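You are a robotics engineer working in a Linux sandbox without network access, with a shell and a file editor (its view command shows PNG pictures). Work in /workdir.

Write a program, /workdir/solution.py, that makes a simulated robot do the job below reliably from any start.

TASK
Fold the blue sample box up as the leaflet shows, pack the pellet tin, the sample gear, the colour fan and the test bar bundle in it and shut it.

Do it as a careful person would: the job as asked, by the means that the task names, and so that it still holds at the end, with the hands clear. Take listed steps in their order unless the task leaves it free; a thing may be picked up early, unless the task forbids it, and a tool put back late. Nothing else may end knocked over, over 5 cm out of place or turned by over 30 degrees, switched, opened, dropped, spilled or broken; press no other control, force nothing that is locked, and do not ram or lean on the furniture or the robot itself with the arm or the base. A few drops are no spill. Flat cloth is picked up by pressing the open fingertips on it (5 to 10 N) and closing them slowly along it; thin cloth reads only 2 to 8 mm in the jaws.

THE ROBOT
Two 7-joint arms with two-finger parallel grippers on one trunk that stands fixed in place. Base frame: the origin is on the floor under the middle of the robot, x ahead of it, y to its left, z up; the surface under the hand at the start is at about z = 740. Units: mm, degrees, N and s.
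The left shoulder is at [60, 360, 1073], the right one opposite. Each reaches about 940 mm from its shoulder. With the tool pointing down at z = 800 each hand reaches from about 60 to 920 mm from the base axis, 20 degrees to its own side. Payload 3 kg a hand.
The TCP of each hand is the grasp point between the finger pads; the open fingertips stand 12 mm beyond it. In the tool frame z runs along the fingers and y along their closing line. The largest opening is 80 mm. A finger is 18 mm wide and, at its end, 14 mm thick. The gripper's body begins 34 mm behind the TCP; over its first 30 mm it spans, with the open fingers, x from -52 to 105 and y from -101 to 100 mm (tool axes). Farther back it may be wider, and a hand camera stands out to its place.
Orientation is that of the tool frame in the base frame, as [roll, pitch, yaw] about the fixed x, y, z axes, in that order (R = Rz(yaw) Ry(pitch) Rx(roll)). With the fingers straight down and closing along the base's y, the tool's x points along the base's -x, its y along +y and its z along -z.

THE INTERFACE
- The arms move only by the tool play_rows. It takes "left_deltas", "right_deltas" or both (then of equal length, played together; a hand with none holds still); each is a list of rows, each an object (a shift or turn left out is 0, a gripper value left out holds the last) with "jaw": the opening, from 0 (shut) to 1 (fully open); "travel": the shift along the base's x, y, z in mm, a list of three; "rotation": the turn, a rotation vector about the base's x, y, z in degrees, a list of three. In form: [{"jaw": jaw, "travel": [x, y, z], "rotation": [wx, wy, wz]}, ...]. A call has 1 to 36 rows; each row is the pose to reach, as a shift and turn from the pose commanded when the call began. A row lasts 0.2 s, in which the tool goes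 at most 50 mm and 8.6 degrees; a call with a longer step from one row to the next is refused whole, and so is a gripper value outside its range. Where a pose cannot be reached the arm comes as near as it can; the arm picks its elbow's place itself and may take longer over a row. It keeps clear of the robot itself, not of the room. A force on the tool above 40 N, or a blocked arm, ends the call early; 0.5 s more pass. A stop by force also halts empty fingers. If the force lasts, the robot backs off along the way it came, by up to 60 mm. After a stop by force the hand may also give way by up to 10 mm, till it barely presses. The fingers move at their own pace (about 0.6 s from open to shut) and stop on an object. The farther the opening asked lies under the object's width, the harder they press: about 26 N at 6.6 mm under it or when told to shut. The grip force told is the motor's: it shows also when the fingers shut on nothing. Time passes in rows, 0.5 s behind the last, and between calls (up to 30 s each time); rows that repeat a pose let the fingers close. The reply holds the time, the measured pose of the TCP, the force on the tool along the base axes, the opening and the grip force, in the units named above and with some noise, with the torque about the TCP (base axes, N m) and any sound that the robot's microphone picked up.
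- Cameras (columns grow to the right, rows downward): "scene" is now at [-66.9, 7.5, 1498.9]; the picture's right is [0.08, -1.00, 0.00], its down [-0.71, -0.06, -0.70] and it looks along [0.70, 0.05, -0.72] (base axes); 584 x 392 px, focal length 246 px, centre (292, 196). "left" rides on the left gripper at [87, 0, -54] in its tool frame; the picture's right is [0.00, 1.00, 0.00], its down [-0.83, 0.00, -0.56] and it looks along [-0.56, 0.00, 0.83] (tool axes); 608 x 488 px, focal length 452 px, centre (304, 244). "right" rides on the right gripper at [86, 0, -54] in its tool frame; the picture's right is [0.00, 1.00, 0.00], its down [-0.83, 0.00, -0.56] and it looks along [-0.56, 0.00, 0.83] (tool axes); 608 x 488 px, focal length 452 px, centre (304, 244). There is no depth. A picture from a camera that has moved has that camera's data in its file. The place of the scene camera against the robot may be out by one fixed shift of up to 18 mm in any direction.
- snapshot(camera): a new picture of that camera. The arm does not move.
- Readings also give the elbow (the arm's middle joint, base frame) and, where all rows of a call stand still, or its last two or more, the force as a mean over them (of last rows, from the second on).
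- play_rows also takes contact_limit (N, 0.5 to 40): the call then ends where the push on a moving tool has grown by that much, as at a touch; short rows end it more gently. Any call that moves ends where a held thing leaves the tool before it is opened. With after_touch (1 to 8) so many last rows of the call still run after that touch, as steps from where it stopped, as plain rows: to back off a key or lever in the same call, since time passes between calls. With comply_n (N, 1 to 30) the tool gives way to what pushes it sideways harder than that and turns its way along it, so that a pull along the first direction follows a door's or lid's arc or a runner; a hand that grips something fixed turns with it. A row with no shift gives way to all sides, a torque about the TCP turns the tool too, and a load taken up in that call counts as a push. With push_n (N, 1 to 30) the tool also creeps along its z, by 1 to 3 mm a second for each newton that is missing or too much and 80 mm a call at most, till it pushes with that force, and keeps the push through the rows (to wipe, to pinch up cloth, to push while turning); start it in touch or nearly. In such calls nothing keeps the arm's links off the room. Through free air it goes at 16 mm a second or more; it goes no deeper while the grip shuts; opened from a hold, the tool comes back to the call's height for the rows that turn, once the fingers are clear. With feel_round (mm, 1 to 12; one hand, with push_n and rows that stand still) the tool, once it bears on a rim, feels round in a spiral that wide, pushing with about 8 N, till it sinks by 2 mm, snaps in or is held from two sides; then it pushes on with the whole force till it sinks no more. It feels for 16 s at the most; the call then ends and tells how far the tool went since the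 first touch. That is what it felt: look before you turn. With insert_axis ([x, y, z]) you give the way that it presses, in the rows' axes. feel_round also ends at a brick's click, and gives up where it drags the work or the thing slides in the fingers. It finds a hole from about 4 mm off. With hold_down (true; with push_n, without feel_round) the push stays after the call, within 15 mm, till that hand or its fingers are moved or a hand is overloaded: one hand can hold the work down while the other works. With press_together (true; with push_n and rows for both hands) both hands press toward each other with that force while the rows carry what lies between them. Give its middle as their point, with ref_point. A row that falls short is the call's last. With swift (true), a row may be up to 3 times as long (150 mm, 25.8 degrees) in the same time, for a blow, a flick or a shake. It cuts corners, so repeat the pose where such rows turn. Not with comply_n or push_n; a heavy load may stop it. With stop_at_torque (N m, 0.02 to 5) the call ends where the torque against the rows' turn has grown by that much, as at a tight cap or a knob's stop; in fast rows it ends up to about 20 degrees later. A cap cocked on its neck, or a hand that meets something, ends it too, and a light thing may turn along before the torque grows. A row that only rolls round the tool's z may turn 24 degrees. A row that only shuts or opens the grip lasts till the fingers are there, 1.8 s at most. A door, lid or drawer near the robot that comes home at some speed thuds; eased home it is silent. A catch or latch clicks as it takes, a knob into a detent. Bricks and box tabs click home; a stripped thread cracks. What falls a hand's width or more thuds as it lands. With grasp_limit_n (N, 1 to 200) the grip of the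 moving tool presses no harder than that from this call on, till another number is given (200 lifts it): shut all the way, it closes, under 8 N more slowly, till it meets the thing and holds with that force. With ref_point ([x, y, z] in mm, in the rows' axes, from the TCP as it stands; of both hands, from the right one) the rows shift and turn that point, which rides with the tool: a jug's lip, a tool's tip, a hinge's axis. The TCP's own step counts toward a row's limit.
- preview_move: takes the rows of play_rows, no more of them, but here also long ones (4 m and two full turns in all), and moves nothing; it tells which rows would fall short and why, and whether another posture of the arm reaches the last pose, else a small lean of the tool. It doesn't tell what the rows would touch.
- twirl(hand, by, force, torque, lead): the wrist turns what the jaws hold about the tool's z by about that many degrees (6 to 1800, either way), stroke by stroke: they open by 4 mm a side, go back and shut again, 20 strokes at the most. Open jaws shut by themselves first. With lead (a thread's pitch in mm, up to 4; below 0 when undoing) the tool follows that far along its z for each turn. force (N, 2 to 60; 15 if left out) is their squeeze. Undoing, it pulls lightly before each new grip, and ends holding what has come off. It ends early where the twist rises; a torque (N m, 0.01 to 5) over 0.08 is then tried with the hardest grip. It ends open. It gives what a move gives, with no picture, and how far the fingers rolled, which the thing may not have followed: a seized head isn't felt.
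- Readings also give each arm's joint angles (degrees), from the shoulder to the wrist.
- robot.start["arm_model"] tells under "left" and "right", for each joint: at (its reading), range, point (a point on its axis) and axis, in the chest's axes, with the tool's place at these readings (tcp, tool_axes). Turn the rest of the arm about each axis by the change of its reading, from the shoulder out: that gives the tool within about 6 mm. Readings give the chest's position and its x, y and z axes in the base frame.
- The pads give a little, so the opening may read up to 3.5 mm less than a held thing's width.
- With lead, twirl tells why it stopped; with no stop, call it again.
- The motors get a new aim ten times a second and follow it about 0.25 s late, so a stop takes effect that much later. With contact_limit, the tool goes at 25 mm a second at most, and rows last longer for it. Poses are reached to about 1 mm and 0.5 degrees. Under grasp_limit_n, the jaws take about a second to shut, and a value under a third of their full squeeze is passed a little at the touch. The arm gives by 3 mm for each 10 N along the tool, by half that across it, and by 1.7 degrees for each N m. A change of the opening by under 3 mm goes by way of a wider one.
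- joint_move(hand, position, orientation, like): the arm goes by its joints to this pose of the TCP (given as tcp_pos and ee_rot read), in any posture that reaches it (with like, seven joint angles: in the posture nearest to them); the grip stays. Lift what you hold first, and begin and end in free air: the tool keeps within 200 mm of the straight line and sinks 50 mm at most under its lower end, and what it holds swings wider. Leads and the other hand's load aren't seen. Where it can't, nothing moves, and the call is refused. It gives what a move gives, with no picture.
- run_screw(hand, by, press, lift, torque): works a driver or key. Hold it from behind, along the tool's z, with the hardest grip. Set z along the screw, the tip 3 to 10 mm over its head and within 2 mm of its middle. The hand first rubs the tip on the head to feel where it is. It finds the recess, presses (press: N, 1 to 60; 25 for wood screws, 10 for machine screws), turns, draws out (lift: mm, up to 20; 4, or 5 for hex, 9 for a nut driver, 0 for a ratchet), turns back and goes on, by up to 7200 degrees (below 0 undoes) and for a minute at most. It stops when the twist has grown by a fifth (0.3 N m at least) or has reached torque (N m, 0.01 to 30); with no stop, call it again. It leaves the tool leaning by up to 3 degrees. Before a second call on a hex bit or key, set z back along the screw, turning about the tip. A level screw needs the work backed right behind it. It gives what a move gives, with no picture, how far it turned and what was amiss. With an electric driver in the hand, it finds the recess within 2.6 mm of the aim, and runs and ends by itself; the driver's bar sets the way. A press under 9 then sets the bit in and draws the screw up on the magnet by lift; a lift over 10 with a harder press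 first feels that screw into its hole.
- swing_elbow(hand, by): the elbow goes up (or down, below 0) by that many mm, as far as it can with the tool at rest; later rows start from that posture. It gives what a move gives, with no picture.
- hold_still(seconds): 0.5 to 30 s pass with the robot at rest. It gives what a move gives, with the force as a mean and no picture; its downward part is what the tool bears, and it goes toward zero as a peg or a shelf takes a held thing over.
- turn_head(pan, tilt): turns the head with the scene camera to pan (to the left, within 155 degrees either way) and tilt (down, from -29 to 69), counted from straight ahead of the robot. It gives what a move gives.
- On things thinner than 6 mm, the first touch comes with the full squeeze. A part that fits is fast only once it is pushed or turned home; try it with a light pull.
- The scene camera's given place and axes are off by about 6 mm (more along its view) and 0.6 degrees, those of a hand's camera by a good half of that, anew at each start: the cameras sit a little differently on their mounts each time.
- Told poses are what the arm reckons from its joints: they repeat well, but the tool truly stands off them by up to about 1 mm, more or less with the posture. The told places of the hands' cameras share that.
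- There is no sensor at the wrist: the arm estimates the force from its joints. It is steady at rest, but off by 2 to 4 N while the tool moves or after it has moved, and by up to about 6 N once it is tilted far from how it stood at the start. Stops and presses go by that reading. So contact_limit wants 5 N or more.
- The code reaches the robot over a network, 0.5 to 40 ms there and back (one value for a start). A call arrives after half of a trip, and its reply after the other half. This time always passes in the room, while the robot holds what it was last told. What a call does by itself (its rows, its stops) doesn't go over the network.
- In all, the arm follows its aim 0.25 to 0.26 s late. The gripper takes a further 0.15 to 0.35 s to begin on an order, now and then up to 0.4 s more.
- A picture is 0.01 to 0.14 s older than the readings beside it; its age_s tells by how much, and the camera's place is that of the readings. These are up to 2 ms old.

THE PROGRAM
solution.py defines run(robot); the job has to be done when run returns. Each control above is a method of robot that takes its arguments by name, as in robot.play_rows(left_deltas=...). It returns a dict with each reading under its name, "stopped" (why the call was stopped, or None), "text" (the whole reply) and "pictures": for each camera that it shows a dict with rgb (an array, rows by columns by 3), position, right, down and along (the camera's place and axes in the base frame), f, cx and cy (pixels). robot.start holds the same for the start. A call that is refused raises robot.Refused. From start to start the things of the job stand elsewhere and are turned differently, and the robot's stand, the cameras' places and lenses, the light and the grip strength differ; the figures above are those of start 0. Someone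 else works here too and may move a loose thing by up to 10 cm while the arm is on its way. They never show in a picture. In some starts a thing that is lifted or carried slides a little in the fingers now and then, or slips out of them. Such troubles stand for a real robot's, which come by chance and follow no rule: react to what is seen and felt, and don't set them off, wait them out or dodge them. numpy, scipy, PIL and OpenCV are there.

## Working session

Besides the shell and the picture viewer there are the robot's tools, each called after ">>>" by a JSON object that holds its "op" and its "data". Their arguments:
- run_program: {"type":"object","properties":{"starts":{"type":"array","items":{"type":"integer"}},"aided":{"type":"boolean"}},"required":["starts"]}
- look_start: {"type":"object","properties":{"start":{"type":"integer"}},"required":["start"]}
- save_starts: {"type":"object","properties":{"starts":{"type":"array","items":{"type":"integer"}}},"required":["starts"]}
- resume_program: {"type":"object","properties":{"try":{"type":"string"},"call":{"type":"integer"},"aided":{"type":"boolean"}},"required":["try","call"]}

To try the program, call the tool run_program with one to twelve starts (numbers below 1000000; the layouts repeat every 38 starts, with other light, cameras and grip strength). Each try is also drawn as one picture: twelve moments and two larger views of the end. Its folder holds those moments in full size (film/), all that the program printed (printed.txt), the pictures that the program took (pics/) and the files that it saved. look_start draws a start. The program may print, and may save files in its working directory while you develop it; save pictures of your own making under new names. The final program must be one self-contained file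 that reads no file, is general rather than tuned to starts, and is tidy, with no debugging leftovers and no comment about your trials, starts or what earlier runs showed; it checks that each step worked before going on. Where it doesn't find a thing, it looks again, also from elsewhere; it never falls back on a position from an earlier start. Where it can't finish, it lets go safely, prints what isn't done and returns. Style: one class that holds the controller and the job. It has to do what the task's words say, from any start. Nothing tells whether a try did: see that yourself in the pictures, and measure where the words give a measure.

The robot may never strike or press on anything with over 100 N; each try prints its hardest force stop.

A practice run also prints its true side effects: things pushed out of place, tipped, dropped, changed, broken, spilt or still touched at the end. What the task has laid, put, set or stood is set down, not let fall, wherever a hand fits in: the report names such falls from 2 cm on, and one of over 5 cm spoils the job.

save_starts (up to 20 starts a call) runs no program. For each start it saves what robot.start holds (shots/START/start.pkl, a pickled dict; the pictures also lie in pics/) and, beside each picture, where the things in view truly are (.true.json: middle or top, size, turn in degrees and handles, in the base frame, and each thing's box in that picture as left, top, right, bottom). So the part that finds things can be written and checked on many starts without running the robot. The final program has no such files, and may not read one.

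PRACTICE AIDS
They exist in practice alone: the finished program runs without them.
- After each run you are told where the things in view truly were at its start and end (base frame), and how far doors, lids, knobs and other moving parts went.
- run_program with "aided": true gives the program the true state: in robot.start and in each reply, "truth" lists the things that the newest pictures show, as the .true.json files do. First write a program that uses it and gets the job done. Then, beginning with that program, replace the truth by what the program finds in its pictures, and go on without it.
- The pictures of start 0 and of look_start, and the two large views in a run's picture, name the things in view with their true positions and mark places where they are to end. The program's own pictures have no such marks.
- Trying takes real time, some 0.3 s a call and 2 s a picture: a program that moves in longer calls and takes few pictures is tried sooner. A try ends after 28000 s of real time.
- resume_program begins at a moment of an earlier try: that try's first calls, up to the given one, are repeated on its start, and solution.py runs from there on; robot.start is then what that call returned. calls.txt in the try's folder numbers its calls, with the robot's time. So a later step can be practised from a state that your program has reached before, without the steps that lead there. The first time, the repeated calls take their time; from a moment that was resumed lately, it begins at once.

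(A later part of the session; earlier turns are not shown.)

```bash
cd /workdir && cat src/g_items.py src/i_job.py
```

```text
    # Handling the samples

    def spot(self, name):
        return within([*self.items[name][:2], TABLE], self.pose)

    def inside(self, name):
        return self.angles["front wall"] > 70 and (np.abs(self.spot(name)[:2]) < 85).all()

    def packed(self, name):
        return self.inside(name) and np.linalg.norm(self.spot(name)[:2] - BERTHS[name]) < 12

    def obstacles(self, but):
        """Points on the box, the leaflet and the other samples."""
        points = [within(placed(LEAFLET, self.leaflet), self.pose)]
        for corners in (faces.mean(0) for faces in shape(self.angles).values()):
            for low, high in zip(corners, np.roll(corners, 1, axis=0)):
                edge = np.linspace(low, high, 1 + int(np.linalg.norm(high - low) / 12), endpoint=False)
                points.extend(np.linspace(edge, corners.mean(0), 4, endpoint=False))
        for name in self.items.keys() - {but}:
            length, width, _ = ITEMS[name]
            outline = [(length * cos(a) / 1.8, max(width, 20) * sin(a) / 1.8, 19) for a in range(0, 360, 20)]
            points.append(within(placed(outline, self.items[name]), self.pose))
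        return np.concatenate(points)

    @staticmethod
    def clearance(points, tip, axes, gap, load=None):
        """The distance of a hand, and of the sample in it, from the nearest of the points."""
        boxes = BODY + [(-9, 9, -gap / 2 - 15, gap / 2 + 15, 0, 22), (-12, 12, -gap / 2 - 24, gap / 2 + 24, 22, 45)]
        if load:
            boxes.append((-ITEMS[load][0] / 2, ITEMS[load][0] / 2, -gap / 2, gap / 2, -4, 15))
        boxes, local = np.array(boxes), ((points - tip) @ axes * [1, 1, -1])[:, None]
        return np.linalg.norm(np.maximum(boxes[:, ::2] - local, local - boxes[:, 1::2]).clip(0), axis=2).min()

    def overreach(self, hand, tip, axes):
        return max(0.0, np.linalg.norm(placed(tip - 220 * axes[:, 2], self.pose)[:2] - SHOULDER[hand]) - REACH)

    def wrist_yaw(self, hand, yaw):
        """This yaw or the opposite one, whichever suits the hand's wrist."""
        low = -90 - 45 * SIDE[hand] - self.pose[2]
        return low + np.clip((yaw - low) % 180, 2, 178)

    def choose_grasp(self, name, hands, present=None):
        """The hand, tip, stance and gap that take the sample with most room and least lean."""
        length, width, _ = ITEMS[name]
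        points, gap = self.obstacles(name), width + 22
        yaws = [self.items[name][2] - self.pose[2]] if length > 1.5 * width else range(0, 180, 15)
        grasps = []
        for hand, yaw, lean in product(hands, yaws, (0, 8, 16, 24)):
            toward = within([*SHOULDER[hand], TABLE], self.pose) - self.spot(name)
            yaw = self.wrist_yaw(hand, yaw)
            axes = stance(yaw, *lean * toward[:2] / np.linalg.norm(toward))
            tip = self.spot(name) + UP * (13 if self.inside(name) else 3.5 + np.abs(axes[2, :2]) @ [8.7, 14 + gap / 2])
            room = min(self.clearance(points, tip + rise * UP, axes, gap) for rise in (0, 40, 80))
            cost = (lean / 2 + tip[2] / 2 + self.overreach(hand, tip, axes) + np.linalg.norm(toward) / 30
                    + abs(yaw + 30 * SIDE[hand]) / 60 - 12 * np.sqrt(min(room, 20)))
            cost += 0 if present is None else 8 * np.abs(axes - present).max()
            grasps.append((cost, hand, tip, axes, gap))
        return min(grasps, key=lambda grasp: grasp[0])[1:]

    def pick(self, name):
        """Looks at the sample from close by until it lies where expected, then grips it."""
        hand, tip, axes, gap = self.choose_grasp(name, HANDS)
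        self.stand_by(*(other for other in HANDS if other != hand))
        still = False
        for attempt, height in enumerate((190, 65, 24) * 3):
            self.hop({hand: (tip + height * UP, axes, 80 if height > 100 else gap)}, height if still else 280)
            found = self.detect(self.shoot(hand)[0], name, self.items[name], 150)
            if found is not None:
                self.items[name], before = found, (tip, axes)
                _, tip, axes, gap = self.choose_grasp(name, [hand], axes)
                still = np.linalg.norm(tip - before[0]) < 7 and np.abs(axes - before[1]).max() < 0.2
                if still and attempt > 1:
                    break
            elif height > 100:
                self.seek(name)
                raise RuntimeError(f"the {name} wasn't where it had been seen")
        self.go(hand, (tip + 20 * UP, axes, gap), speed=100)
        self.go(hand, (tip,), contact_limit=10)
        self.go(hand, (tip, axes, 0), dwell=2)
        if not -7 < self.reading[hand + "_gripper_width"] - ITEMS[name][1] < 9:
            self.let_go(hand)
            raise RuntimeError(f"the fingers missed the {name}")
        return hand, axes

    def let_go(self, hand):
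        self.carrier = None
        tip = self.tip(hand, True)
        self.go(hand, (tip, None, min(80, self.reading[hand + "_gripper_width"] + 14)), dwell=2)
        self.go(hand, (tip + 20 * UP,), (tip + 80 * UP,), speed=100)

    def carry(self, hand, name, axes, goal, goal_axes):
        """Takes the gripped sample to the goal by the lowest free way and sets it down there."""
        points, start, width = self.obstacles(name), self.tip(hand, True), ITEMS[name][1]
        swing = Rotation.from_matrix(goal_axes @ axes.T).as_rotvec(degrees=True)
        routes = [[start, (start + goal) / 2, goal]]
        routes += [[start, (u, max(start[1], 340), 0), (u, v, 0), (u - 60, v - 70, 0), goal]
                   for u, v in product((175, 208, 225), (130, 170))]
        ways = []
        for route in routes:
            way = []
            for leg, (here, there) in enumerate(zip(route, route[1:])):
                for part in np.linspace(0, 1, 2 + int(np.linalg.norm(np.subtract(there, here)) / 18)):
                    tip = (here + part * np.subtract(there, here)) * [1, 1, 0]
                    turned = turn(*swing * (1 if leg else part)) @ axes
                    height = next((z for z in (22, 32, 48, 66, 85, 110, 140, 170, 200, 240)
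                                   if self.clearance(points, tip + z * UP, turned, width, name) > 8), 290)
                    way.append((tip + height * UP, turned))
            ways.append(way)
        way = min(ways, key=lambda w: sum(tip[2] ** 2 + 2000 * self.overreach(hand, tip, a) for tip, a in w))
        heights = [tip[2] for tip, _ in way]
        way = [([*tip[:2], max(heights[max(0, i - 1):i + 2])], turned) for i, (tip, turned) in enumerate(way)]
        self.carrier, self.origin = hand, (start, axes)
        self.go(hand, *way, (goal + 8 * UP,), speed=110)
        if self.reading[hand + "_gripper_width"] < 0.6 * width:
            raise RuntimeError(f"the {name} slipped out of the fingers")
        with suppress(RuntimeError):
            self.go(hand, (goal,), contact_limit=10)
        self.let_go(hand)
        self.items[name] = np.r_[placed(goal, self.pose)[:2], np.degrees(np.arctan2(*self.aim[hand][1][1::-1, 0]))]
        found = self.detect(self.shoot(hand)[0], name, self.items[name], 100)
        if found is None:
            self.seek(name)
        else:
            self.items[name] = found

    def hindrance(self, places):
        """How far samples at these places reach into the room needed to move the blank and to fold it."""
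        def depth(pose, low, high):
            spots = within(np.c_[places, np.zeros(len(places))], pose)[:, :2]
            beyond = np.maximum(low - spots, spots - high)
            return 42 - np.linalg.norm(beyond.clip(0), axis=1) - beyond.max(1).clip(None, 0)

        poses = [self.pose] if self.staged() else np.linspace(self.pose, self.workplace, 6)
        return np.max([depth(pose, (-165, -225), (165, 370)) for pose in poses]
                      + [depth(poses[-1], (-30, -280), (70, 455))], axis=0)

    def park(self, name, hand, axes):
        """Sets the gripped sample down on a free part of the table, out of the way and in easy reach."""
        places = np.array(list(product(*(np.arange(low + 55, high - 55, 12) for low, high in self.table.T))))
        others = np.array([pose[:2] for other, pose in self.items.items() if other != name])
        leaflet = placed(LEAFLET[LEAFLET[:, 2] == 0], self.leaflet)[:, :2]
        faults = [self.hindrance(places) + 25, np.linalg.norm(places - SHOULDER[hand], axis=1) - REACH + 30,
                  110 - np.linalg.norm(places[:, None] - others, axis=2).min(1),
                  130 - np.linalg.norm(places[:, None] - leaflet, axis=2).min(1),
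                  (90 - np.minimum(places - self.table[0], self.table[1] - places).min(1)) / 4]
        place = places[np.argmin(12 * np.clip(faults, 0, None).sum(0) + np.hypot(*(places - self.items[name][:2]).T))]
        self.carry(hand, name, axes, within([*place, TABLE + self.tip(hand, True)[2] + 0.5], self.pose), axes)

    def in_the_way(self):
        return [name for name, pose in self.items.items()
                if not self.inside(name) and self.hindrance(pose[None, :2])[0] > 0]

    def make_room(self):
        for name in self.in_the_way():
            self.park(name, *self.pick(name))

    def pack(self, name):
        hand, axes = self.pick(name)
        if -axes[2, 2] < cos(4):
            self.park(name, hand, axes)
            hand, axes = self.pick(name)
        length, width, _ = ITEMS[name]
        yaw = 0 if length > 1.5 * width else -90 * SIDE[hand]
        self.carry(hand, name, axes, np.array([*BERTHS[name], 13.0]), stance(yaw))

    # The job

    def steps(self):
        """Each step's name, its action, the creases that it changes and the test of its success."""
        def creasing(name, action, *creases, flexed=()):
            return name, action, creases + flexed, lambda: self.finished and all(
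                self.angles[crease] >= ENOUGH[crease] for crease in creases)

        return [
            ("moving the blank", self.stage, (), self.staged),
            creasing("folding the near side", self.fold_near_side, "near side",
                     flexed=("near front ear", "near back ear")),
            creasing("folding the far side", self.fold_far_side, "far side", flexed=("far front ear", "far back ear")),
            creasing("folding the front ears", partial(self.fold_ears, -1), "far front ear", "near front ear"),
            creasing("folding the back ears", partial(self.fold_ears, 1), "far back ear", "near back ear"),
            ("locking the front wall", self.roll_front, ("front wall",), self.locked),
            creasing("folding the near wing", self.fold_near_wing, "near wing"),
            creasing("folding the far wing", self.fold_far_wing, "far wing"),
            creasing("folding the flap", self.fold_flap, "flap"),
            creasing("folding the back wall", self.raise_back, "back wall"),
            *[(f"packing the {name}", partial(self.pack, name), (), partial(self.packed, name)) for name in ITEMS],
            ("shutting the lid", self.shut, ("lid",), lambda: self.angles["back wall"] + self.angles["lid"] > 174),
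        ]

    def attempt(self, action):
        """Runs an action; if it is cut short, frees the hands so that it can be tried again."""
        try:
            action()
            self.finished = True
        except (RuntimeError, self.robot.Refused) as trouble:
            print("Interrupted:", trouble)
            self.finished = False
            for hand in HANDS:
                with suppress(RuntimeError):
                    self.unload(hand)

    def unload(self, hand):
        """Opens a hand that grips something; a sample goes back to where it was taken from first."""
        gripping = self.reading[hand + "_gripper_width"] > self.gap[hand] + 1
        if hand == self.carrier:
            self.carrier = None
            if self.reading[hand + "_gripper_width"] > 6:
                tip, axes = self.origin
                with suppress(RuntimeError):
                    self.hop({hand: (tip + 25 * UP, axes, 0)}, 240)
                    self.go(hand, (tip,), contact_limit=10)
        if gripping:
            self.let_go(hand)

    def work(self):
        steps = self.steps()
        try:
            self.survey()
            while steps:
                name, action, creases, done = steps[0]
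                for _ in range(4):
                    if done():
                        break
                    for _ in range(4):
                        if self.in_the_way() and not name.startswith("packing"):
                            self.attempt(self.make_room)
                            self.look()
                    self.attempt(action)
                    self.look(*creases)
                if not done():
                    raise RuntimeError(f"{name} didn't work")
                steps.pop(0)
            print("The box is folded, packed and shut.")
        except (RuntimeError, self.robot.Refused) as trouble:
            print(f"Stopped: {trouble}. Not done: {', '.join(step[0] for step in steps)}.")
        self.attempt(partial(self.stand_by, *HANDS))


def run(robot):
    BoxPacker(robot).work()
```

```bash
cd /workdir && cat src/d_vision.py src/h_fold.py
```

```text
    # Seeing the box

    def develop(self, camera, picture):
        """A picture with its colours balanced on the grey table, and with the blue card marked."""
        rgb = cv2.GaussianBlur(picture["rgb"].astype(np.float32), (0, 0), 0.6) + 1
        grey = rgb[(rgb.min(2) > 0.68 * rgb.max(2)) & (rgb.min(2) > 70) & (rgb.max(2) < 250)]
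        if len(grey) > 0.1 * rgb[..., 0].size:
            self.white[camera] = np.median(grey / grey.mean(1, keepdims=True), axis=0)
        rgb /= self.white[camera]
        red, green, blue = cv2.split(cv2.GaussianBlur(rgb, (0, 0), 0.7))
        card = np.clip(((blue - red) / (blue + red + 12) - 0.08) / 0.14, 0, 1)
        card *= np.clip(((green - red) / (np.abs(blue - red) + 1) - 0.15) / 0.1, 0, 1)
        axes = np.array([picture["right"], picture["down"], picture["along"]]).T
        return dict(picture, camera=camera, rgb=rgb, card=card, axes=axes, pale=rgb[..., 0] - 0.5 * rgb[..., 2])

    def project(self, view, points):
        mount = self.mounts[view["camera"]]
        seen = ((points - view["position"]) @ view["axes"] - mount[:3]) @ turn(*mount[3:])
        return seen[..., :2] / np.maximum(seen[..., 2:], 20) * view["f"] + [view["cx"] - 0.5, view["cy"] - 0.5]

    def silhouette(self, view, faces):
        mask = np.zeros(view["card"].shape, np.uint8)
        for corners in faces.values():
            pixels = self.project(view, placed(corners, self.pose)).reshape(-1, 2)
            cv2.fillConvexPoly(mask, cv2.convexHull(np.int32(16 * pixels)), 1, cv2.LINE_8, 4)
        return mask

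    def rim(self, view, reach):
        """Pairs points on the box's expected outline with the nearest card edge in the picture.

        Gives for each its weights on the corners, its normal and the edge's offset, and the share found.
        """
        faces = shape(self.angles)
        corners = placed(np.concatenate([f.reshape(-1, 3) for f in faces.values()]), self.pose)
        pixels, unit = self.project(view, corners), np.eye(len(corners))
        weights, normals, first = [], [], 0
        for count in (f.shape[1] for f in faces.values()):
            middle = pixels[first:first + count].mean(0)
            for ends in first + np.c_[np.arange(count), np.roll(np.arange(count), -1)]:
                run = pixels[ends[1]] - pixels[ends[0]]
                length = np.linalg.norm(run) + 1e-6
                normal = np.array([run[1], -run[0]]) / length
                normal *= np.sign(normal @ (pixels[ends[0]] - middle))
                ends = ends + count * ((pixels[ends + count] - pixels[ends]).sum(0) @ normal > 0)
                parts = np.linspace(0, 1, 2 + min(int(length / 7), 24))[1:-1, None]
                weights.append((1 - parts) * unit[ends[0]] + parts * unit[ends[1]])
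                normals.append(np.tile(normal, (len(parts), 1)))
            first += 2 * count
        weights, normals = np.concatenate(weights), np.concatenate(normals)
        points, steps = weights @ pixels, np.arange(-reach - 3, reach + 3.1, 0.25)
        lines = points[:, None] + steps[:, None] * normals[:, None]
        free = ~sample(self.silhouette(view, faces), lines[:, steps > 1.6]).any(1)
        free &= ((lines > 1) & (lines < np.array(view["card"].shape[::-1]) - 2)).all((1, 2))
        if view["camera"] in HANDS:
            free &= (points[:, 1] < 0.74 * len(view["card"])) | (np.abs(points[:, 0] - view["cx"]) < 0.27 * view["f"])
        pale, card = sample(view["pale"], lines), sample(view["card"], lines)
        rise = cv2.GaussianBlur(pale[:, 16:-8] - pale[:, 8:-16], (9, 1), 2)
        rise *= (np.maximum(card[:, :-24], card[:, 6:-18]) > 0.3) & (card[:, 24:] < 0.3) & (pale[:, 24:] > 24)
        best = rise.argmax(1)
        found = free & (rise.max(1) > 12) & (best > 0) & (best < rise.shape[1] - 1)
        offsets = (points * normals).sum(1) + steps[12 + best]
        return weights[found], normals[found], offsets[found], (found.sum() + 5) / (free.sum() + 8)

    def fit(self, views, creases=(), calibrate=False, reaches=(16, 8, 4, 3)):
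        """Refines the box's pose, these crease angles and, if asked, the cameras' mounts on the card's outline."""
        cameras = CAMERAS if calibrate else ()
        doubt = np.ravel([np.repeat([6.0, 0.5] if camera == "scene" else [2.5, 0.3], 3) for camera in cameras])
        expected = np.array([self.angles[name] for name in creases])

        def misfit(values, rims):
            self.pose, angles, mounts = np.split(values, [3, 3 + len(creases)])
            self.angles.update(zip(creases, angles))
            self.mounts.update(zip(cameras, mounts.reshape(-1, 6)))
            corners = placed(np.concatenate([f.reshape(-1, 3) for f in shape(self.angles).values()]), self.pose)
            off = np.concatenate([(weights @ self.project(view, corners) * normals).sum(1) - offsets
                                  for view, (weights, normals, offsets, _) in zip(views, rims)])
            return np.r_[np.sign(off) * np.sqrt(np.log1p((off / slack) ** 2)), (angles - expected) / 8, mounts / doubt]

        for reach in reaches:
            slack = reach / 4
            rims = [self.rim(view, reach / 2 if view["camera"] == "scene" else reach) for view in views]
            start = np.concatenate([self.pose, [self.angles[n] for n in creases], *[self.mounts[c] for c in cameras]])
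            misfit(least_squares(misfit, start, args=(rims,), method="lm", ftol=1e-4).x, rims)
        return min(self.rim(view, 2.5)[3] for view in views if view["camera"] != "scene")

    def scan(self, views, creases, choices):
        """Of these choices for the creases' angles, takes the one that covers the blue in the pictures best."""
        def cover(choice):
            faces = shape({**self.angles, **dict(zip(creases, np.atleast_1d(choice)))})
            return sum((view["card"][self.silhouette(view, faces) > 0] - 0.5).sum() for view in views)

        now = [self.angles[name] for name in creases]
        best = max(choices, key=lambda choice: cover(choice) - np.abs(np.subtract(choice, now)).max())
        self.angles.update(zip(creases, np.atleast_1d(best)))

    # Folding

    def staged(self):
        return (np.abs(self.pose - self.workplace) < [12, 20, 3]).all() or max(self.angles.values()) > 15

    def stage(self):
        """Pushes the blank to the workplace, with a fingertip of each hand in a corner of its outline."""
        front, back = within(placed([(0, -160, 0), (0, 310, 0)], self.workplace), self.pose)[:, 0]
        slide = 0.6 * abs(within(placed((0, 0, 0), self.workplace), self.pose)[1])
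        sides = {"right": 1 if front + 0.45 * back < slide / 2 else -1}
        sides["left"] = 1 if back + 0.45 * front + sides["right"] * slide < 0 else -1
        corners = {"left": np.array([97.5 * sides["left"], 311, 0]), "right": np.array([99 * sides["right"], -158, 0])}
        self.hop({hand: (corners[hand] * [0.5, 0.85, 0] + 7 * UP, stance(), 0) for hand in HANDS})
        for hand in HANDS:
            corners[hand][2] = self.feel_table(hand, 3) + 1.2
        beside = {hand: corners[hand] + [4 * sides[hand], 4 * SIDE[hand], 0] for hand in HANDS}
        self.move({hand: [(self.tip(hand) + 6 * UP,), (beside[hand] + 8 * UP,)] for hand in HANDS}, speed=80)
        self.move({hand: [(beside[hand],), (corners[hand],)] for hand in HANDS}, speed=15)
        self.move({hand: [(within(placed(corners[hand], pose), self.pose), stance(pose[2] - self.pose[2]))
                          for pose in np.linspace(self.pose, self.workplace, 6)] for hand in HANDS}, speed=45)
        self.pose = self.workplace.copy()

    def fold(self, hand, name, yaw, along, aside, angle, seconds, holder):
        """Prises a flat panel up by its edge, bends it over to this angle and keeps it there to set the crease."""
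        _, out, crease, outline = PANELS[name]
        out, width = np.array([*out, 0.0]), outline[-1][0]
        hinge, table = crease * out + [0, along, 0], 0.0

        def at(inset, bent, lean, lift=0.0, push=0.0):
            axes, radius = stance(yaw, *lean * out[:2]), width - inset
            z = radius * sin(bent) + lift + np.interp(bent, [0, 90, 180], [table + 0.4, 1.5, 3])
            heave = min(bent / 4, 4) * (push > 0)
            force = UP * (heave * cos(bent) - push * sin(bent)) - out * (push * cos(bent) + heave * sin(bent))
            touch = hinge + out * (radius * cos(bent) + sin(bent)) + UP * z
            return touch - foremost(axes, -out) + self.give(hand, force), axes, 0

        flat = self.angles[name] < 6
        self.hold(*holder, other=at(11 if flat else -6, 0, 0, 7))
        if flat:
            table = self.feel_table(hand, 3)
            self.go(hand, at(11, 0, 0, 6), at(-6, 0, -1.5, 5), speed=50)
            self.go(hand, at(-4, 0, -1.5, 0.6), speed=12)
            hinge -= out * self.feel_edge(hand, at(0, 0, -1.5, 0.6), -out)
            self.go(hand, at(1, 0, -1.5, 0, 16), speed=12)
            self.go(hand, *[at(1.5, bent, -1.5, 0, 16) for bent in (8, 16, 22, 30)], speed=30)
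        clear = at(-5, 25 * flat, 0, 3)
        hinge[1] += aside
        self.go(hand, clear, at(-5, 0, 0, 3), speed=60)
        self.go(hand, at(-2, 0, 0, 2), at(1, 0, 0, 2, 12), at(2, 10, 6, 1, 11), at(4.5, 20, 12, 0, 6), speed=18)
        sweep = [bent for bent in (32, 45, 60, 75, 90, 105, 120, 132, 144, 156) if bent < angle - 3] + [angle]
        self.go(hand, *[at(np.interp(bent, [20, 45, 70], [6.5, 8.5, 9.5]), bent, min(25, 12 + bent / 7, 180 - bent))
                        for bent in sweep], speed=35)
        self.wait(seconds)
        rest = 0.55 * angle - 15
        self.go(hand, *[at(9, bent, 22) for bent in np.linspace(angle - 20, rest, 5)], at(9, rest, 22, 40), speed=80)
        self.angles[name] = rest + 15

    def fold_near_side(self):
        self.fold("right", "near side", 0, -10, -32, 162, 15, ("left", (38, 10, 3), stance(0, 25), 80, (-7, 0, -27)))

    def fold_far_side(self):
        self.fold("left", "far side", 0, 8, 34, 162, 15, ("right", (-40, -15, 3), stance(0, -20), 80, (7, 0, -27)))

    def fold_near_wing(self):
        self.fold("right", "near wing", 0, 232, -27, 164, 9, ("left", (50, 250, 3), stance(0, 27), 80, (-7, 0, -27)))

    def fold_far_wing(self):
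        self.fold("left", "far wing", 0, 218, 32, 166, 9, ("right", (-45, 195, 3), stance(0, -20), 80, (7, 0, -27)))

    def fold_flap(self):
        """Leaves the flap short of a right angle, so that it springs against the front wall and holds the lid."""
        self.fold("left", "flap", -90, 0, 0, 104, 8, ("right", (0, 188, 3), stance(90), 80, (0, 7, -25)))

    def fold_ears(self, end):
        """Bends the front (-1) or back (1) ears far inward, so that they come to rest square to the sides."""
        hand, axes = "left" if end > 0 else "right", stance(0, 0, 6 * end)

        def at(side, bent, lift=0.0):
            along, push = np.array([[-side * sin(bent), end * cos(bent), 0], [-side * cos(bent), -end * sin(bent), 0]])
            touch = [side * 94, end * 83.3, 33 + lift] + 45 * along - 1.5 * push
            return touch - foremost(axes, push) * [1, 1, 0], axes, 0

        holder = ("right", (0, -172, 3), stance(90, 0, -12)) if end > 0 else ("left", (0, 215, 3), stance())
        self.hold(*holder, 80, (0, 0, -16), other=at(end, -50, 50))
        for side in (end, -end):
            self.hop({hand: at(side, -50)})
            self.go(hand, *[at(side, bent) for bent in np.linspace(-15, 157 + end, 11)], speed=70)
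            self.wait(8)
            self.go(hand, *[at(side, bent) for bent in (120, 90, 60)], at(side, 60, 45), speed=120)
            self.angles[f"{'far' if side > 0 else 'near'} {'back' if end > 0 else 'front'} ear"] = 92

    def locked(self):
        """The front wall stands, and its tabs have clicked or have been pressed home over and over."""
        return self.angles["front wall"] >= ENOUGH["front wall"] and (self.clicks > 0 or self.presses > 8)

    def roll_front(self):
        """Raises the front wall, rolls the inner wall over the ears and pinches it until its tabs lock."""
        crease = -86.5

        def outer(v, z, lean=0.0, gap=0.0):
            axes = stance(0, 0, -lean)
            return np.array([50, crease + v, z]) - axes[:, 1] * (14 + gap / 2), axes, gap

        def inner(v, z, lean, gap, tilt=0.0):
            axes = stance(0, tilt, -lean)
            return np.array([50, crease + v, z]) + axes[:, 1] * gap / 2, axes, gap

        flat = sum(self.angles[name] for name in ROLLED) < 50
        self.hold("left", (-20, 46, 3), stance(-15, 12, 26), 0, (0, -2, -20),
                  other=outer(-116, 7) if flat else outer(-105, 60, 36))
        if flat:
            table = self.feel_table("right", 0) + 0.6
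            self.go("right", outer(-116, table + 0.4), speed=12, dwell=1)
            if sum(self.angles[name] for name in ROLLED) < 10:
                crease += self.feel_edge("right", outer(-108.5, table + 0.4), np.array([0, 1, 0]))
            self.go("right", outer(-104.5, table), speed=12)
            self.go("right", *[outer((bent / 25 - 104.5) * cos(bent), (104.5 - bent / 25) * sin(bent) + table, 0.6 * bent)
                               for bent in (4, 8, 15, 22, 30, 40, 50)], speed=50)
            self.go("right", *starmap(outer, [(-51, 86, 33), (-35, 88, 38), (-18, 86, 43), (4, 81, 46), (18, 78, 36)]),
                    speed=40, dwell=5)
            self.go("right", *starmap(outer, [(5, 98, 36), (-50, 110, 36), (-95, 85, 36)]), speed=120)
        self.go("right", outer(-85, 45, 36), speed=120)
        self.go("right", *starmap(outer, [(-58, 49, 35, 0), (-38, 60, 35, 20), (-18, 65, 35, 44), (-2, 66, 33, 48),
                                          (10, 65, 32, 48), (26, 65, 34, 39)]), speed=30)
        self.go("right", *starmap(inner, [(-1.5, 38, 30, 42), (-1.5, 38, 20, 44), (-1.5, 37, 12, 42), (-2, 34, 3, 38),
                                          (-2, 22, 0, 36, 3), (-2.5, 14, -2, 30, 3), (-2.5, 14, -2, 26, 3)]),
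                speed=12, dwell=1)
        self.ease(["left"])
        for _ in range(3):
            self.go("right", *[(*inner(-2, 14 + lean / 5, lean, 9, 3)[:2], 0) for lean in (1, 4, 7)], dwell=2)
            self.go("right", *[(*inner(-1.5, z, 0, 9, 3)[:2], 0) for z in (14, 2)], speed=12, dwell=2)
            self.presses += 1
            if self.clicks:
                break
            self.go("right", inner(-2.5, 14, -2, self.reading["right_gripper_width"] + 4, 3), speed=25, dwell=1)
        self.go("right", inner(-8.6, 18, 0, 24, 5), speed=25, dwell=3)
        self.go("right", inner(-8.6, 80, 0, 24, 5))
        self.angles.update(zip(ROLLED + ("far side", "near side"), LOCKED + (92, 92)))

    def raise_back(self):
        """Swings the lid up by its flap to set the back wall's crease, and lets it back for the packing."""
        def at(raised, gap, pull=0.0, depth=22.0):
            axes = stance(0, 0, 22 - 0.77 * raised)
            flap = np.array([35, 86.5 + (214.2 + pull) * cos(raised), 1.5 + (214.2 + pull) * sin(raised)])
            return flap - depth * axes[:, 2], axes, gap

        start = self.lid_elevation()
        self.hold("right", (-91.5, -15, 52), stance(0, -15), 80, (0, 0, -22), other=at(start, 44, 0, 60))
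        self.go("left", at(start, 44), speed=60)
        self.go("left", at(start, 0), dwell=3)
        self.go("left", *[at(raised, 0, 2) for raised in np.linspace(start, 90, 13)[1:]], speed=80)
        self.go("left", at(94, 0, 1), speed=40)
        self.wait(10)
        self.go("left", *[at(raised, 0, 1) for raised in np.linspace(85, 40, 7)], speed=80)
        self.go("left", at(40, 40), dwell=3)
        self.go("left", at(40, 40, 0, 80))
        self.angles["back wall"] = 38

    # Shutting

    def lid_elevation(self):
        """The angle of the lid's front edge over the table, seen from the foot of the back wall."""
        _, v, z = shape(self.angles)["lid"][:, 1].mean(0)
        return np.degrees(np.arctan2(z - 1.5, v - 86.5))

    def tip_lid(self):
        """Pushes the open lid over the top from behind and opens the fingers across its crease."""
        def under(radius, raised, lean):
            axes = stance(-90, 0, lean)
            return [0, 86.5 + radius * cos(raised), 2 + radius * sin(raised)] - foremost(axes, [0, -1, 0]), axes, 0

        def behind(shut, up, yaw, lean, gap=0.0):
            axes = stance(yaw, 0, lean)
            touch = [0, 86.5 - up * sin(shut) + 1.5 * cos(shut), 52.7 + up * cos(shut) + 1.5 * sin(shut)]
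            return touch - foremost(axes, [0, -cos(shut), -sin(shut)], gap) * [0, 1, 1], axes, gap

        low = np.clip(self.lid_elevation() - 15, 18, 75)
        self.hold("right", (0, -85, 51), stance(90, 0, -35), 80, (0, 4, -18))
        self.go("left", under(310, max(low, 45), 30), under(290, low, 42))
        self.go("left", *[under(185, raised, 46) for raised in np.linspace(low, 88, 6)], behind(10, 115, -90, 50), speed=80)
        self.go("left", *[behind(20, 96, yaw, 52) for yaw in (-90, -60, -30, 0)], behind(20, 98, 0, 54, 80), speed=40)

    def shut(self):
        """Closes the lid with the left fingers astride its crease while the right ones guide the flap in."""
        def astride(shut, v=90.0, lift=0.0):
            axes = stance(0, 0, 90 - shut + np.degrees(np.arcsin((12.7 * sin(shut) + 1.5) / 80)))
            return np.array([0, v, 40 + lift]) - 40 * axes[:, 1], axes, 80

        def before(v, z):
            axes = stance(90, 0, -35)
            return [0, v, z] - foremost(axes, [0, 1, 0]), axes, 80

        def on_flap(shut, bent, down=33.0):
            return before(88.5 - 163 * sin(shut) - down * sin(shut + bent) + 1.5 * cos(shut + bent),
                          52.7 + 163 * cos(shut) + down * cos(shut + bent) + 1.5 * sin(shut + bent))

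        if self.angles["back wall"] + self.angles["lid"] < 115:
            self.tip_lid()
        else:
            self.go("left", astride(45, 190, 90), astride(45, 125, 20))
        self.go("left", astride(45, 92), speed=30)
        self.hop({"right": before(-150, 46)}, 70)
        self.go("left", *map(astride, (55, 64, 72)), speed=15)
        self.go("right", before(-84, 46), speed=25)
        self.go("right", before(-92, 46), before(-118, 50), before(-118, 85), on_flap(72, 40, 36), speed=40)
        self.go("right", *[on_flap(72, bent) for bent in (57, 72, 87, 100)], speed=15)
        self.move({"left": [astride(79)], "right": [on_flap(76, 98, 30)]}, speed=15)
        self.go("left", astride(84), speed=15)
        self.go("right", ([0, -125, 75],), speed=60)
        for shut in (88, 91, 94):
            self.go("left", astride(shut), speed=15)
        self.wait(15)
        self.go("left", astride(94, 93, 6), astride(94, 98, 20), astride(94, 104, 50), speed=20)
        self.angles.update({"back wall": 88, "lid": 93, "flap": 86})
        self.wait(5)
```

```bash
cd /workdir && cat dev.py sh.py t8.py sum.sh b.sh; ls runs | tail -12; python t8.py 062 | tail -40
```

```text
import time, traceback, pickle, glob, builtins
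np.set_printoptions(precision=1,suppress=True,linewidth=200)
_f=open('log.txt','w')
def print(*a):
    _f.write(' '.join(str(x) for x in a)+'\n'); _f.flush()
SH={'left side':'NS','right side':'FS','left front ear':'NFE','right front ear':'FFE','left back ear':'NBE','right back ear':'FBE','front wall':'FW','wall top':'WT','inner wall':'IW','back wall':'BW','lid':'LID','lid flap':'FL','left lid wing':'NW','right lid wing':'FWi'}
MY={k:k.replace('left','near').replace('right','far').replace('lid ','') for k in SH}
PIV={'left side':(-91.5,0),'right side':(91.5,0),'front wall':(0,-86.5),'back wall':(0,86.5)}
def f1(v): return ','.join(f'{x:.1f}' for x in v)
def f0(v): return ','.join(f'{x:.0f}' for x in v)
HB=np.array([(-9,9,-62,62,0,46)]+BODY,float)
HP=np.concatenate([np.stack(np.meshgrid(*[np.linspace(b[2*i],b[2*i+1],int((b[2*i+1]-b[2*i])/20)+2) for i in range(3)]),-1).reshape(-1,3) for b in HB])
def handgap(a,b):
    if np.linalg.norm(a[0]-b[0])>350: return 99
    W=a[0]+(HP*[1,1,-1]+[0,0,12])@a[1].T
    P=((W-b[0])@b[1]-[0,0,12])*[1,1,-1]
    return np.linalg.norm(np.maximum(np.maximum(HB[None,:,0::2]-P[:,None],P[:,None]-HB[None,:,1::2]),0),axis=2).min()
class Spy:
    def __init__(s,robot,d): s.r=robot; s.d=d; s.start=robot.start; s.Refused=robot.Refused; s.n=0
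    def __getattr__(s,name):
        def call(**k):
            r=getattr(s.r,name)(**k); s.n+=1; d=s.d
            if 'truth' in r:
                d._now={t['name'].replace('blue sample box ',''):t for t in r['truth']}; d._K.update(d._now)
            if name=='snapshot': d._pics[k['camera']]=r['pictures'][k['camera']]
            if name=='joint_move': print('   joint_move',k['hand'],d.reading[k['hand']+'_joint angles'],r[k['hand']+'_joint angles'])
            for l in r['text'].split('\n'):
                if not l.startswith(('t:','left_','right_','chest','head','left joints','right joints','stops so')) and name!='snapshot': print('  >',s.n,l[:170])
            return r
        return call
class Dev(BoxPacker):
    def __init__(s,robot):
        s._K={};s._now={};s._pics={};s._old={};s._kept=[];s._nl=0
        super().__init__(Spy(robot,s))
    def play(s,rows,**k):
        n=max([len(r) for r in rows.values()]+[0])
        g=[handgap(*[rows[h][i] if h in rows else s.aim[h] for h in HANDS]) for i in range(n-1,-1,-3)]
        if g and min(g)<8: print('  !!handgap',round(min(g)))
        return super().play(rows,**k)
    def tpose(s):
        T=s._now
        if 'blue sample box' not in T: return None
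        b=T['blue sample box']; A=[(0,0)];B=[b['centre'][:2]]
        for k,p in PIV.items():
            if k in T: A.append(p);B.append(T[k]['pivot'][:2])
        a=np.radians(b['yaw']);ev=np.array([-np.sin(a),np.cos(a)])
        for k in('lid','lid flap','inner wall','wall top'):
            if k in T:
                for w in('pivot','centre'): B.append(T[k][w][:2]);A.append((0,(np.array(B[-1])-B[0])@ev))
        if len(A)<3: return np.r_[B[0],b['yaw']]
        A=np.array(A,float);B=np.array(B);a0=A-A.mean(0);b0=B-B.mean(0)
        yaw=np.degrees(np.arctan2((a0[:,0]*b0[:,1]-a0[:,1]*b0[:,0]).sum(),(a0*b0).sum()))
        return np.r_[B.mean(0)-turn(z=yaw)[:2,:2]@A.mean(0),yaw]
    def off(s):
        p=s.tpose()
        if p is None: return ''
        t=s._now['blue sample box']['tilt']
        return 'box '+f1([*within([*p[:2],0],s.pose)[:2],p[2]-s.pose[2]])+(f' tilt{t}' if t>1 else '')
    def move(s,ways,*a,**k):
        if not ways: return
        try: return super().move(ways,*a,**k)
        finally:
            ch=[]
            for n,v in SH.items():
                if n in s._now and abs(s._now[n]['now']-s._old.get(n,0))>1.5: s._old[n]=s._now[n]['now']; ch.append(f"{v}={s._old[n]:.0f}")
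            print(f"    {s.robot.n} {s.reading['t']:.0f}s",*[f"{h[0]}[{f1(s.tip(h))}]F[{f0(s.reading[h+'_force']@turn(z=s.pose[2]))}]g{s.reading[h+'_gripper_width']:.0f}" for h in ways],s.off(),*ch)
    def wait(s,t):
        super().wait(t); print('    held',f0(s.reading['left_force']),f0(s.reading['right_force']),*[f"{v}={s._now[n]['now']:.0f}" for n,v in SH.items() if n in s._now and abs(s._now[n]['now'])>2])
    def feel_table(s,*a):
        r=super().feel_table(*a); print('  table',round(r,1)); return r
    def feel_edge(s,*a):
        r=super().feel_edge(*a); print('  edge',round(r,1),s.off()); return r
    def state(s): return pickle.dumps({k:v for k,v in s.__dict__.items() if k not in('robot','reading') and k[0]!='_'})
    def shoot(s,*cams):
        s._pics={}; st=s.state(); r=super().shoot(*cams)
        pickle.dump(dict(pics=s._pics,truth=dict(s._K),tpose=s.tpose(),state=st,changed=s.__dict__.get('_changed'),by=traceback.extract_stack()[-2].name),open(f'shot{s.robot.n:03d}.pkl','wb')); return r
    def look(s,*changed):
        s._changed=changed; t=time.process_time()
        try: return super().look(*changed)
        finally:
            print(f"LOOK {s.robot.n} {s.reading['t']:.0f}s",*changed,f1(s.pose),s.off(),f'q{s._q:.2f}',*[f"{v}={s.angles[MY[n]]:.0f}"+(f"/{s._K[n]['now']:.0f}" if n in s._K else '') for n,v in SH.items() if abs(s.angles[MY[n]])>1.5 or abs(s._K.get(n,{}).get('now',0))>1.5])
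            s._kept.append((s.robot.n,s.reading['t'],np.r_[s.reading['left_tcp_pos'],s.reading['right_tcp_pos']],s.state())); pickle.dump(s._kept,open('state2.pkl','wb'))
    def fit(s,*a,**k):
        s._q=super().fit(*a,**k); return s._q
    def survey(s):
        if s.reading['t']>1:
            P=np.r_[s.reading['left_tcp_pos'],s.reading['right_tcp_pos']]
            for f in sorted(glob.glob('/workdir/runs/*/state2.pkl'))[::-1]:
                for n,t,p,st in pickle.load(open(f,'rb'))[::-1]:
                    if abs(t-s.reading['t'])<1.5 and np.abs(p-P).max()<1.0:
                        s.__dict__.update(pickle.loads(st)); s.robot.n=n-3; print('state from',f,t); return s.look()
            raise RuntimeError('no state')
        super().survey(); print('SURVEY',f1(s.pose),s.off(),f'q{s._q:.2f}','table',f0(s.table.ravel()),'leaflet',f0(s.leaflet),'work',f0(s.workplace),*[n[-4:]+f'({f0(p)})' for n,p in s.items.items()],*[f1(m) for m in s.mounts.values()])
    def item(s,tag,n): print(tag,s.robot.n,n,f0(s.spot(n)[:2]) if n in s.items else None,'true',f0(within(s._K[n]['centre'],s.pose)) if n in s._K else '')
    def pick(s,n):
        r=super().pick(n); s.item(f"PICK {r[0]} g{s.reading[r[0]+'_gripper_width']:.1f} lean{np.degrees(np.arccos(min(1,-r[1][2,2]))):.0f}",n); return r
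    def carry(s,h,n,*a):
        try: return super().carry(h,n,*a)
        finally: s.item('PUT',n)
def run(robot):
    try: Dev(robot).work()
    except Exception: print(traceback.format_exc()[-900:])
# offline access to shots: s,V,x=ld('061_start12',15); show([...])
import pickle,sys,glob,importlib,final,numpy as np,cv2
from final import *
np.set_printoptions(precision=1,suppress=True,linewidth=200)
def ld(run,n):
    x=pickle.load(open(f'/workdir/runs/{run}/shot{n:03d}.pkl' if isinstance(n,int) else n,'rb'))
    s=BoxPacker.__new__(BoxPacker); s.__dict__.update(pickle.loads(x['state']))
    return s,[s.develop(c,p) for c,p in x['pics'].items()],x
def show(ims,cols=3,w=456,out='pics/m.png'):
    ims=[cv2.resize(np.uint8(np.clip(i,0,255)),(w,int(w*.8)),interpolation=cv2.INTER_AREA) for i in ims]
    ims+=[ims[0]*0]*(-len(ims)%cols)
    cv2.imwrite('/workdir/'+out,np.vstack([np.hstack(ims[i:i+cols]) for i in range(0,len(ims),cols)])[...,::-1])
if __name__=='__main__':
    I=[]
    for a in sys.argv[1:]:
        if 'start' in a: run=a
        else: I+=[p['rgb'] for p in ld(run,int(a))[2]['pics'].values()]
    show(I)
from sh import *
import collections,multiprocessing as mp
def one(f):
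    s,V,x=ld('',f); out=[]
    if s.leaflet is None: return out
    for v in V:
        for n in ITEMS:
            if n not in x['truth'] or n not in s.items: continue
            t=x['truth'][n]; c=np.array(t['centre']); p=s.project(v,c+np.array([[a,b,0] for a in(-38,38) for b in(-38,38)])); H,W=v['card'].shape
            vis=((p>0)&(p<[W,H*.76 if v['camera']!='scene' else H])).all() and (c-v['position'])@v['axes'][:,2]>0 and s.angles['lid']<50
            r=s.detect(v,n,c,150); e=None if r is None else np.hypot(*(r[:2]-c[:2]))
            out.append((n,'scene' if v['camera']=='scene' else x['by'],vis,e,f[14:]+v['camera'][0]))
    return out
F=[f for a in sys.argv[1:] for f in sorted(glob.glob(f'/workdir/runs/{a}*/shot*.pkl'))]
F=[f for f in F if not('061_start12' in f and 30<int(f[-7:-4])<830)]
R=sum(mp.Pool(4).map(one,F),[]); C=collections.defaultdict(list)
for r in R: C[r[:2]].append(r[2:])
for k,l in sorted(C.items()):
    e=[b for a,b,c in l if b is not None and b<10]
    print(*k,'hit',len(e),'max%.1f'%max(e+[0]),'miss',sum(a and b is None for a,b,c in l),*([c for a,b,c in l if a and b is None][:2] if k[1]in('pick','carry') else []),'FALSE',*[(c,round(b)) for a,b,c in l if b is not None and b>=10][:3],sum(b is not None and b>=10 for a,b,c in l))
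print([(r[0][-4:],r[4],round(r[3],1)) for r in R if r[1] in('pick','carry') and r[3] and r[3]>3.5]);print([(r[0][-4:],r[4]) for r in R if r[1]=='seek' and r[2] and r[3] is None])
# ./sum.sh 062 : troubles + last look + final truth
for d in /workdir/runs/$1*; do echo "== ${d##*/}"; grep -v '^    ' $d/log.txt | grep -vE "^LOOK|^SURVEY|^  table|^  edge|joint_move|^PICK|^PUT|handgap|click, click|held thing left the tool; the" | cut -c1-${2:-130} | uniq | head -14; grep LOOK $d/log.txt | awk '{for(i=1;i<=NF;i++) if($i~/^q[01]/) q=substr($i,4); printf "%s:%s%s/%s ",$2,substr($4,1,1),substr($5,1,1),q} END{print ""}' | sed 's/:[0-9]b*/:/g'; grep LOOK $d/log.txt | tail -1 | sed 's/.*q[01]...//'; done; date
cd /workdir; cat src/*.py > final.py; cat final.py dev.py $1 > solution.py; python -m pyflakes final.py 2>/dev/null; python -c "import solution" && rm -f log.txt
057_start0
058_start0
059_start0
060_start0
061_start0
061_start12
061_start16
062_start0
062_start13
062_start19
062_start3
062_start5
colour fan carry hit 24 max4.2 miss 0 FALSE 0
colour fan look hit 20 max5.8 miss 0 FALSE ('062_start0/shot354.pkll', 19) ('062_start0/shot373.pkll', 18) ('062_start0/shot376.pkll', 19) 18
colour fan pick hit 67 max6.2 miss 0 FALSE 0
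colour fan scene hit 57 max9.7 miss 14 FALSE ('062_start3/shot166.pkls', 10) ('062_start3/shot186.pkls', 10) ('062_start3/shot205.pkls', 11) 16
pellet tin carry hit 28 max9.4 miss 0 FALSE 0
pellet tin look hit 53 max7.5 miss 0 FALSE 0
pellet tin pick hit 39 max8.5 miss 0 FALSE ('062_start3/shot328.pklr', 10) 1
pellet tin scene hit 87 max5.5 miss 0 FALSE 0
sample gear carry hit 7 max3.6 miss 0 FALSE 0
sample gear look hit 50 max6.1 miss 0 FALSE 0
sample gear pick hit 25 max3.2 miss 0 FALSE 0
sample gear scene hit 27 max5.0 miss 60 FALSE 0
test bar bundle carry hit 4 max5.8 miss 0 FALSE 0
test bar bundle look hit 1 max2.5 miss 0 FALSE ('062_start19/shot060.pklr', 11) ('062_start19/shot348.pkll', 10) 2
test bar bundle pick hit 17 max5.6 miss 0 FALSE 0
test bar bundle scene hit 67 max8.9 miss 2 FALSE ('062_start13/shot155.pkls', 10) ('062_start5/shot044.pkls', 11) ('062_start5/shot055.pkls', 11) 18
[('ndle', '062_start0/shot062.pkll', np.float64(5.2)), (' tin', '062_start0/shot327.pklr', np.float64(4.8)), (' tin', '062_start0/shot348.pkll', np.float64(9.1)), (' fan', '062_start0/shot348.pkll', np.float64(3.8)), (' tin', '062_start0/shot359.pklr', np.float64(8.5)), (' fan', '062_start0/shot359.pklr', np.float64(4.0)), (' fan', '062_start0/shot361.pklr', np.float64(5.9)), (' tin', '062_start0/shot369.pklr', np.float64(8.6)), (' tin', '062_start0/shot381.pklr', np.float64(6.1)), (' fan', '062_start0/shot381.pklr', np.float64(3.6)), (' fan', '062_start0/shot383.pklr', np.float64(5.7)), (' tin', '062_start0/shot391.pklr', np.float64(9.3)), (' tin', '062_start0/shot400.pklr', np.float64(7.6)), (' fan', '062_start0/shot400.pklr', np.float64(3.8)), (' fan', '062_start0/shot402.pklr', np.float64(5.6)), (' tin', '062_start0/shot410.pklr', np.float64(9.0)), (' fan', '062_start0/shot410.pklr',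 np.float64(3.7)), (' tin', '062_start13/shot247.pklr', np.float64(3.7)), (' tin', '062_start13/shot268.pklr', np.float64(5.7)), (' tin', '062_start13/shot288.pkll', np.float64(5.5)), (' tin', '062_start13/shot298.pklr', np.float64(8.0)), (' fan', '062_start13/shot300.pklr', np.float64(4.4)), (' tin', '062_start13/shot308.pklr', np.float64(9.3)), (' tin', '062_start13/shot318.pklr', np.float64(6.6)), (' fan', '062_start13/shot320.pklr', np.float64(4.0)), (' tin', '062_start13/shot328.pklr', np.float64(9.4)), (' tin', '062_start13/shot337.pklr', np.float64(6.9)), (' fan', '062_start13/shot339.pklr', np.float64(4.2)), (' tin', '062_start13/shot347.pklr', np.float64(8.3)), ('ndle', '062_start19/shot028.pkll', np.float64(3.9)), ('ndle', '062_start19/shot045.pkll', np.float64(4.4)), ('ndle', '062_start19/shot047.pkll', np.float64(5.6)), (' tin', '062_start19/shot283.pklr', np.float64(4.2)), ('ndle', '062_start19/shot290.pkll', np.float64(3.9)), (' tin', '062_start19/shot313.pklr', np.float64(7.9)), (' fan', '062_start19/shot315.pklr', np.float64(3.7)), (' tin', '062_start19/shot323.pklr', np.float64(7.0)), ('ndle', '062_start19/shot332.pkll', np.float64(3.8)), ('ndle', '062_start19/shot334.pkll', np.float64(5.0)), (' fan', '062_start19/shot343.pkll', np.float64(4.2)), ('ndle', '062_start19/shot343.pkll', np.float64(5.8)), (' tin', '062_start3/shot257.pklr', np.float64(4.7)), (' tin', '062_start3/shot276.pklr', np.float64(6.8)), ('gear', '062_start3/shot276.pklr', np.float64(3.6)), (' fan', '062_start3/shot308.pklr', np.float64(3.8)), (' fan', '062_start3/shot310.pklr', np.float64(6.1)), (' fan', '062_start3/shot318.pklr', np.float64(3.5)), (' tin', '062_start3/shot328.pklr', np.float64(10.3)), (' fan', '062_start3/shot328.pklr', np.float64(3.7)), (' fan', '062_start3/shot330.pklr',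 np.float64(5.7)), (' fan', '062_start3/shot338.pklr', np.float64(3.8)), (' fan', '062_start3/shot348.pklr', np.float64(4.5)), (' fan', '062_start3/shot350.pklr', np.float64(6.2)), (' fan', '062_start3/shot358.pklr', np.float64(3.6)), (' tin', '062_start5/shot029.pklr', np.float64(5.5)), (' tin', '062_start5/shot266.pklr', np.float64(4.7)), (' fan', '062_start5/shot275.pkll', np.float64(5.0)), (' tin', '062_start5/shot286.pkll', np.float64(6.8)), (' tin', '062_start5/shot297.pklr', np.float64(6.2)), (' tin', '062_start5/shot307.pklr', np.float64(7.2)), (' tin', '062_start5/shot317.pklr', np.float64(4.8)), (' tin', '062_start5/shot327.pklr', np.float64(7.5)), (' tin', '062_start5/shot337.pklr', np.float64(5.8)), (' fan', '062_start5/shot339.pklr', np.float64(3.9)), (' tin', '062_start5/shot347.pklr', np.float64(7.0))]
[]
```

```bash
cd /workdir && grep -E "^PICK|^PUT|^LOOK" runs/062_start0/log.txt | tail -18 | cut -c1-120; ls runs/062_start0/ | tr '\n' ' '; python sh.py 062_start0 354 348 359 361
```

```text
PICK right g46.6 lean0 300 pellet tin -47,-357 true -48,-358,10
PUT 305 pellet tin -37,29 true -39,27,12
LOOK 310 652s 607.2,17.0,5.5 box -1.0,-0.8,-0.0 q0.71 NS=92/89 FS=94/90 NFE=89/90 FFE=90/90 NBE=91/92 FBE=91/94 FW=86/90
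PICK right g45.4 lean0 322 sample gear 117,-312 true 116,-313,8
PUT 327 sample gear -36,-26 true -39,-27,11
LOOK 332 690s 606.4,16.4,5.4 box -1.2,-0.4,-0.1 q0.74 NS=93/89 FS=94/90 NFE=89/90 FFE=90/90 NBE=91/92 FBE=91/94 FW=86/90
PICK left g33.5 lean0 342 colour fan 143,471 true 142,470,8
PUT 348 colour fan 36,-27 true 32,-28,11
LOOK 354 733s 606.4,15.8,5.3 box -1.1,0.2,-0.1 q0.71 NS=92/89 FS=94/90 NFE=89/90 FFE=90/90 NBE=91/92 FBE=91/94 FW=86/90 
PICK right g33.3 lean0 364 colour fan 38,-28 true 32,-28,11
PUT 369 colour fan 32,-28 true 28,-28,11
LOOK 376 763s 607.1,13.7,4.7 box -1.0,-0.5,-0.0 q0.74 NS=93/89 FS=94/90 NFE=89/90 FFE=90/90 NBE=91/92 FBE=91/93 FW=87/90
PICK right g33.1 lean0 386 colour fan 34,-26 true 28,-26,11
PUT 391 colour fan 31,-29 true 29,-28,11
LOOK 395 795s 607.1,13.6,4.8 box -1.0,-0.4,-0.1 q0.74 NS=93/89 FS=94/90 NFE=89/90 FFE=90/90 NBE=91/92 FBE=91/93 FW=86/90
PICK right g33.3 lean0 405 colour fan 34,-29 true 29,-29,11
PUT 410 colour fan 31,-28 true 28,-28,11
LOOK 415 826s 607.7,11.7,4.1 box -1.0,-0.6,-0.0 q0.73 NS=92/89 FS=94/90 NFE=89/90 FFE=90/90 NBE=91/92 FBE=91/93 FW=86/90
calls.txt film film.png log.txt pics printed.txt shot005.pkl shot010.pkl shot013.pkl shot015.pkl shot017.pkl shot025.pkl shot028.pkl shot030.pkl shot032.pkl shot040.pkl shot043.pkl shot045.pkl shot047.pkl shot055.pkl shot058.pkl shot060.pkl shot062.pkl shot070.pkl shot076.pkl shot088.pkl shot108.pkl shot127.pkl shot143.pkl shot160.pkl shot189.pkl shot211.pkl shot232.pkl shot251.pkl shot272.pkl shot290.pkl shot293.pkl shot295.pkl shot297.pkl shot305.pkl shot310.pkl shot313.pkl shot315.pkl shot317.pkl shot319.pkl shot327.pkl shot332.pkl shot335.pkl shot337.pkl shot339.pkl shot348.pkl shot354.pkl shot357.pkl shot359.pkl shot361.pkl shot369.pkl shot373.pkl shot376.pkl shot379.pkl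 shot381.pkl shot383.pkl shot391.pkl shot395.pkl shot398.pkl shot400.pkl shot402.pkl shot410.pkl shot415.pkl solution.py state2.pkl 
```

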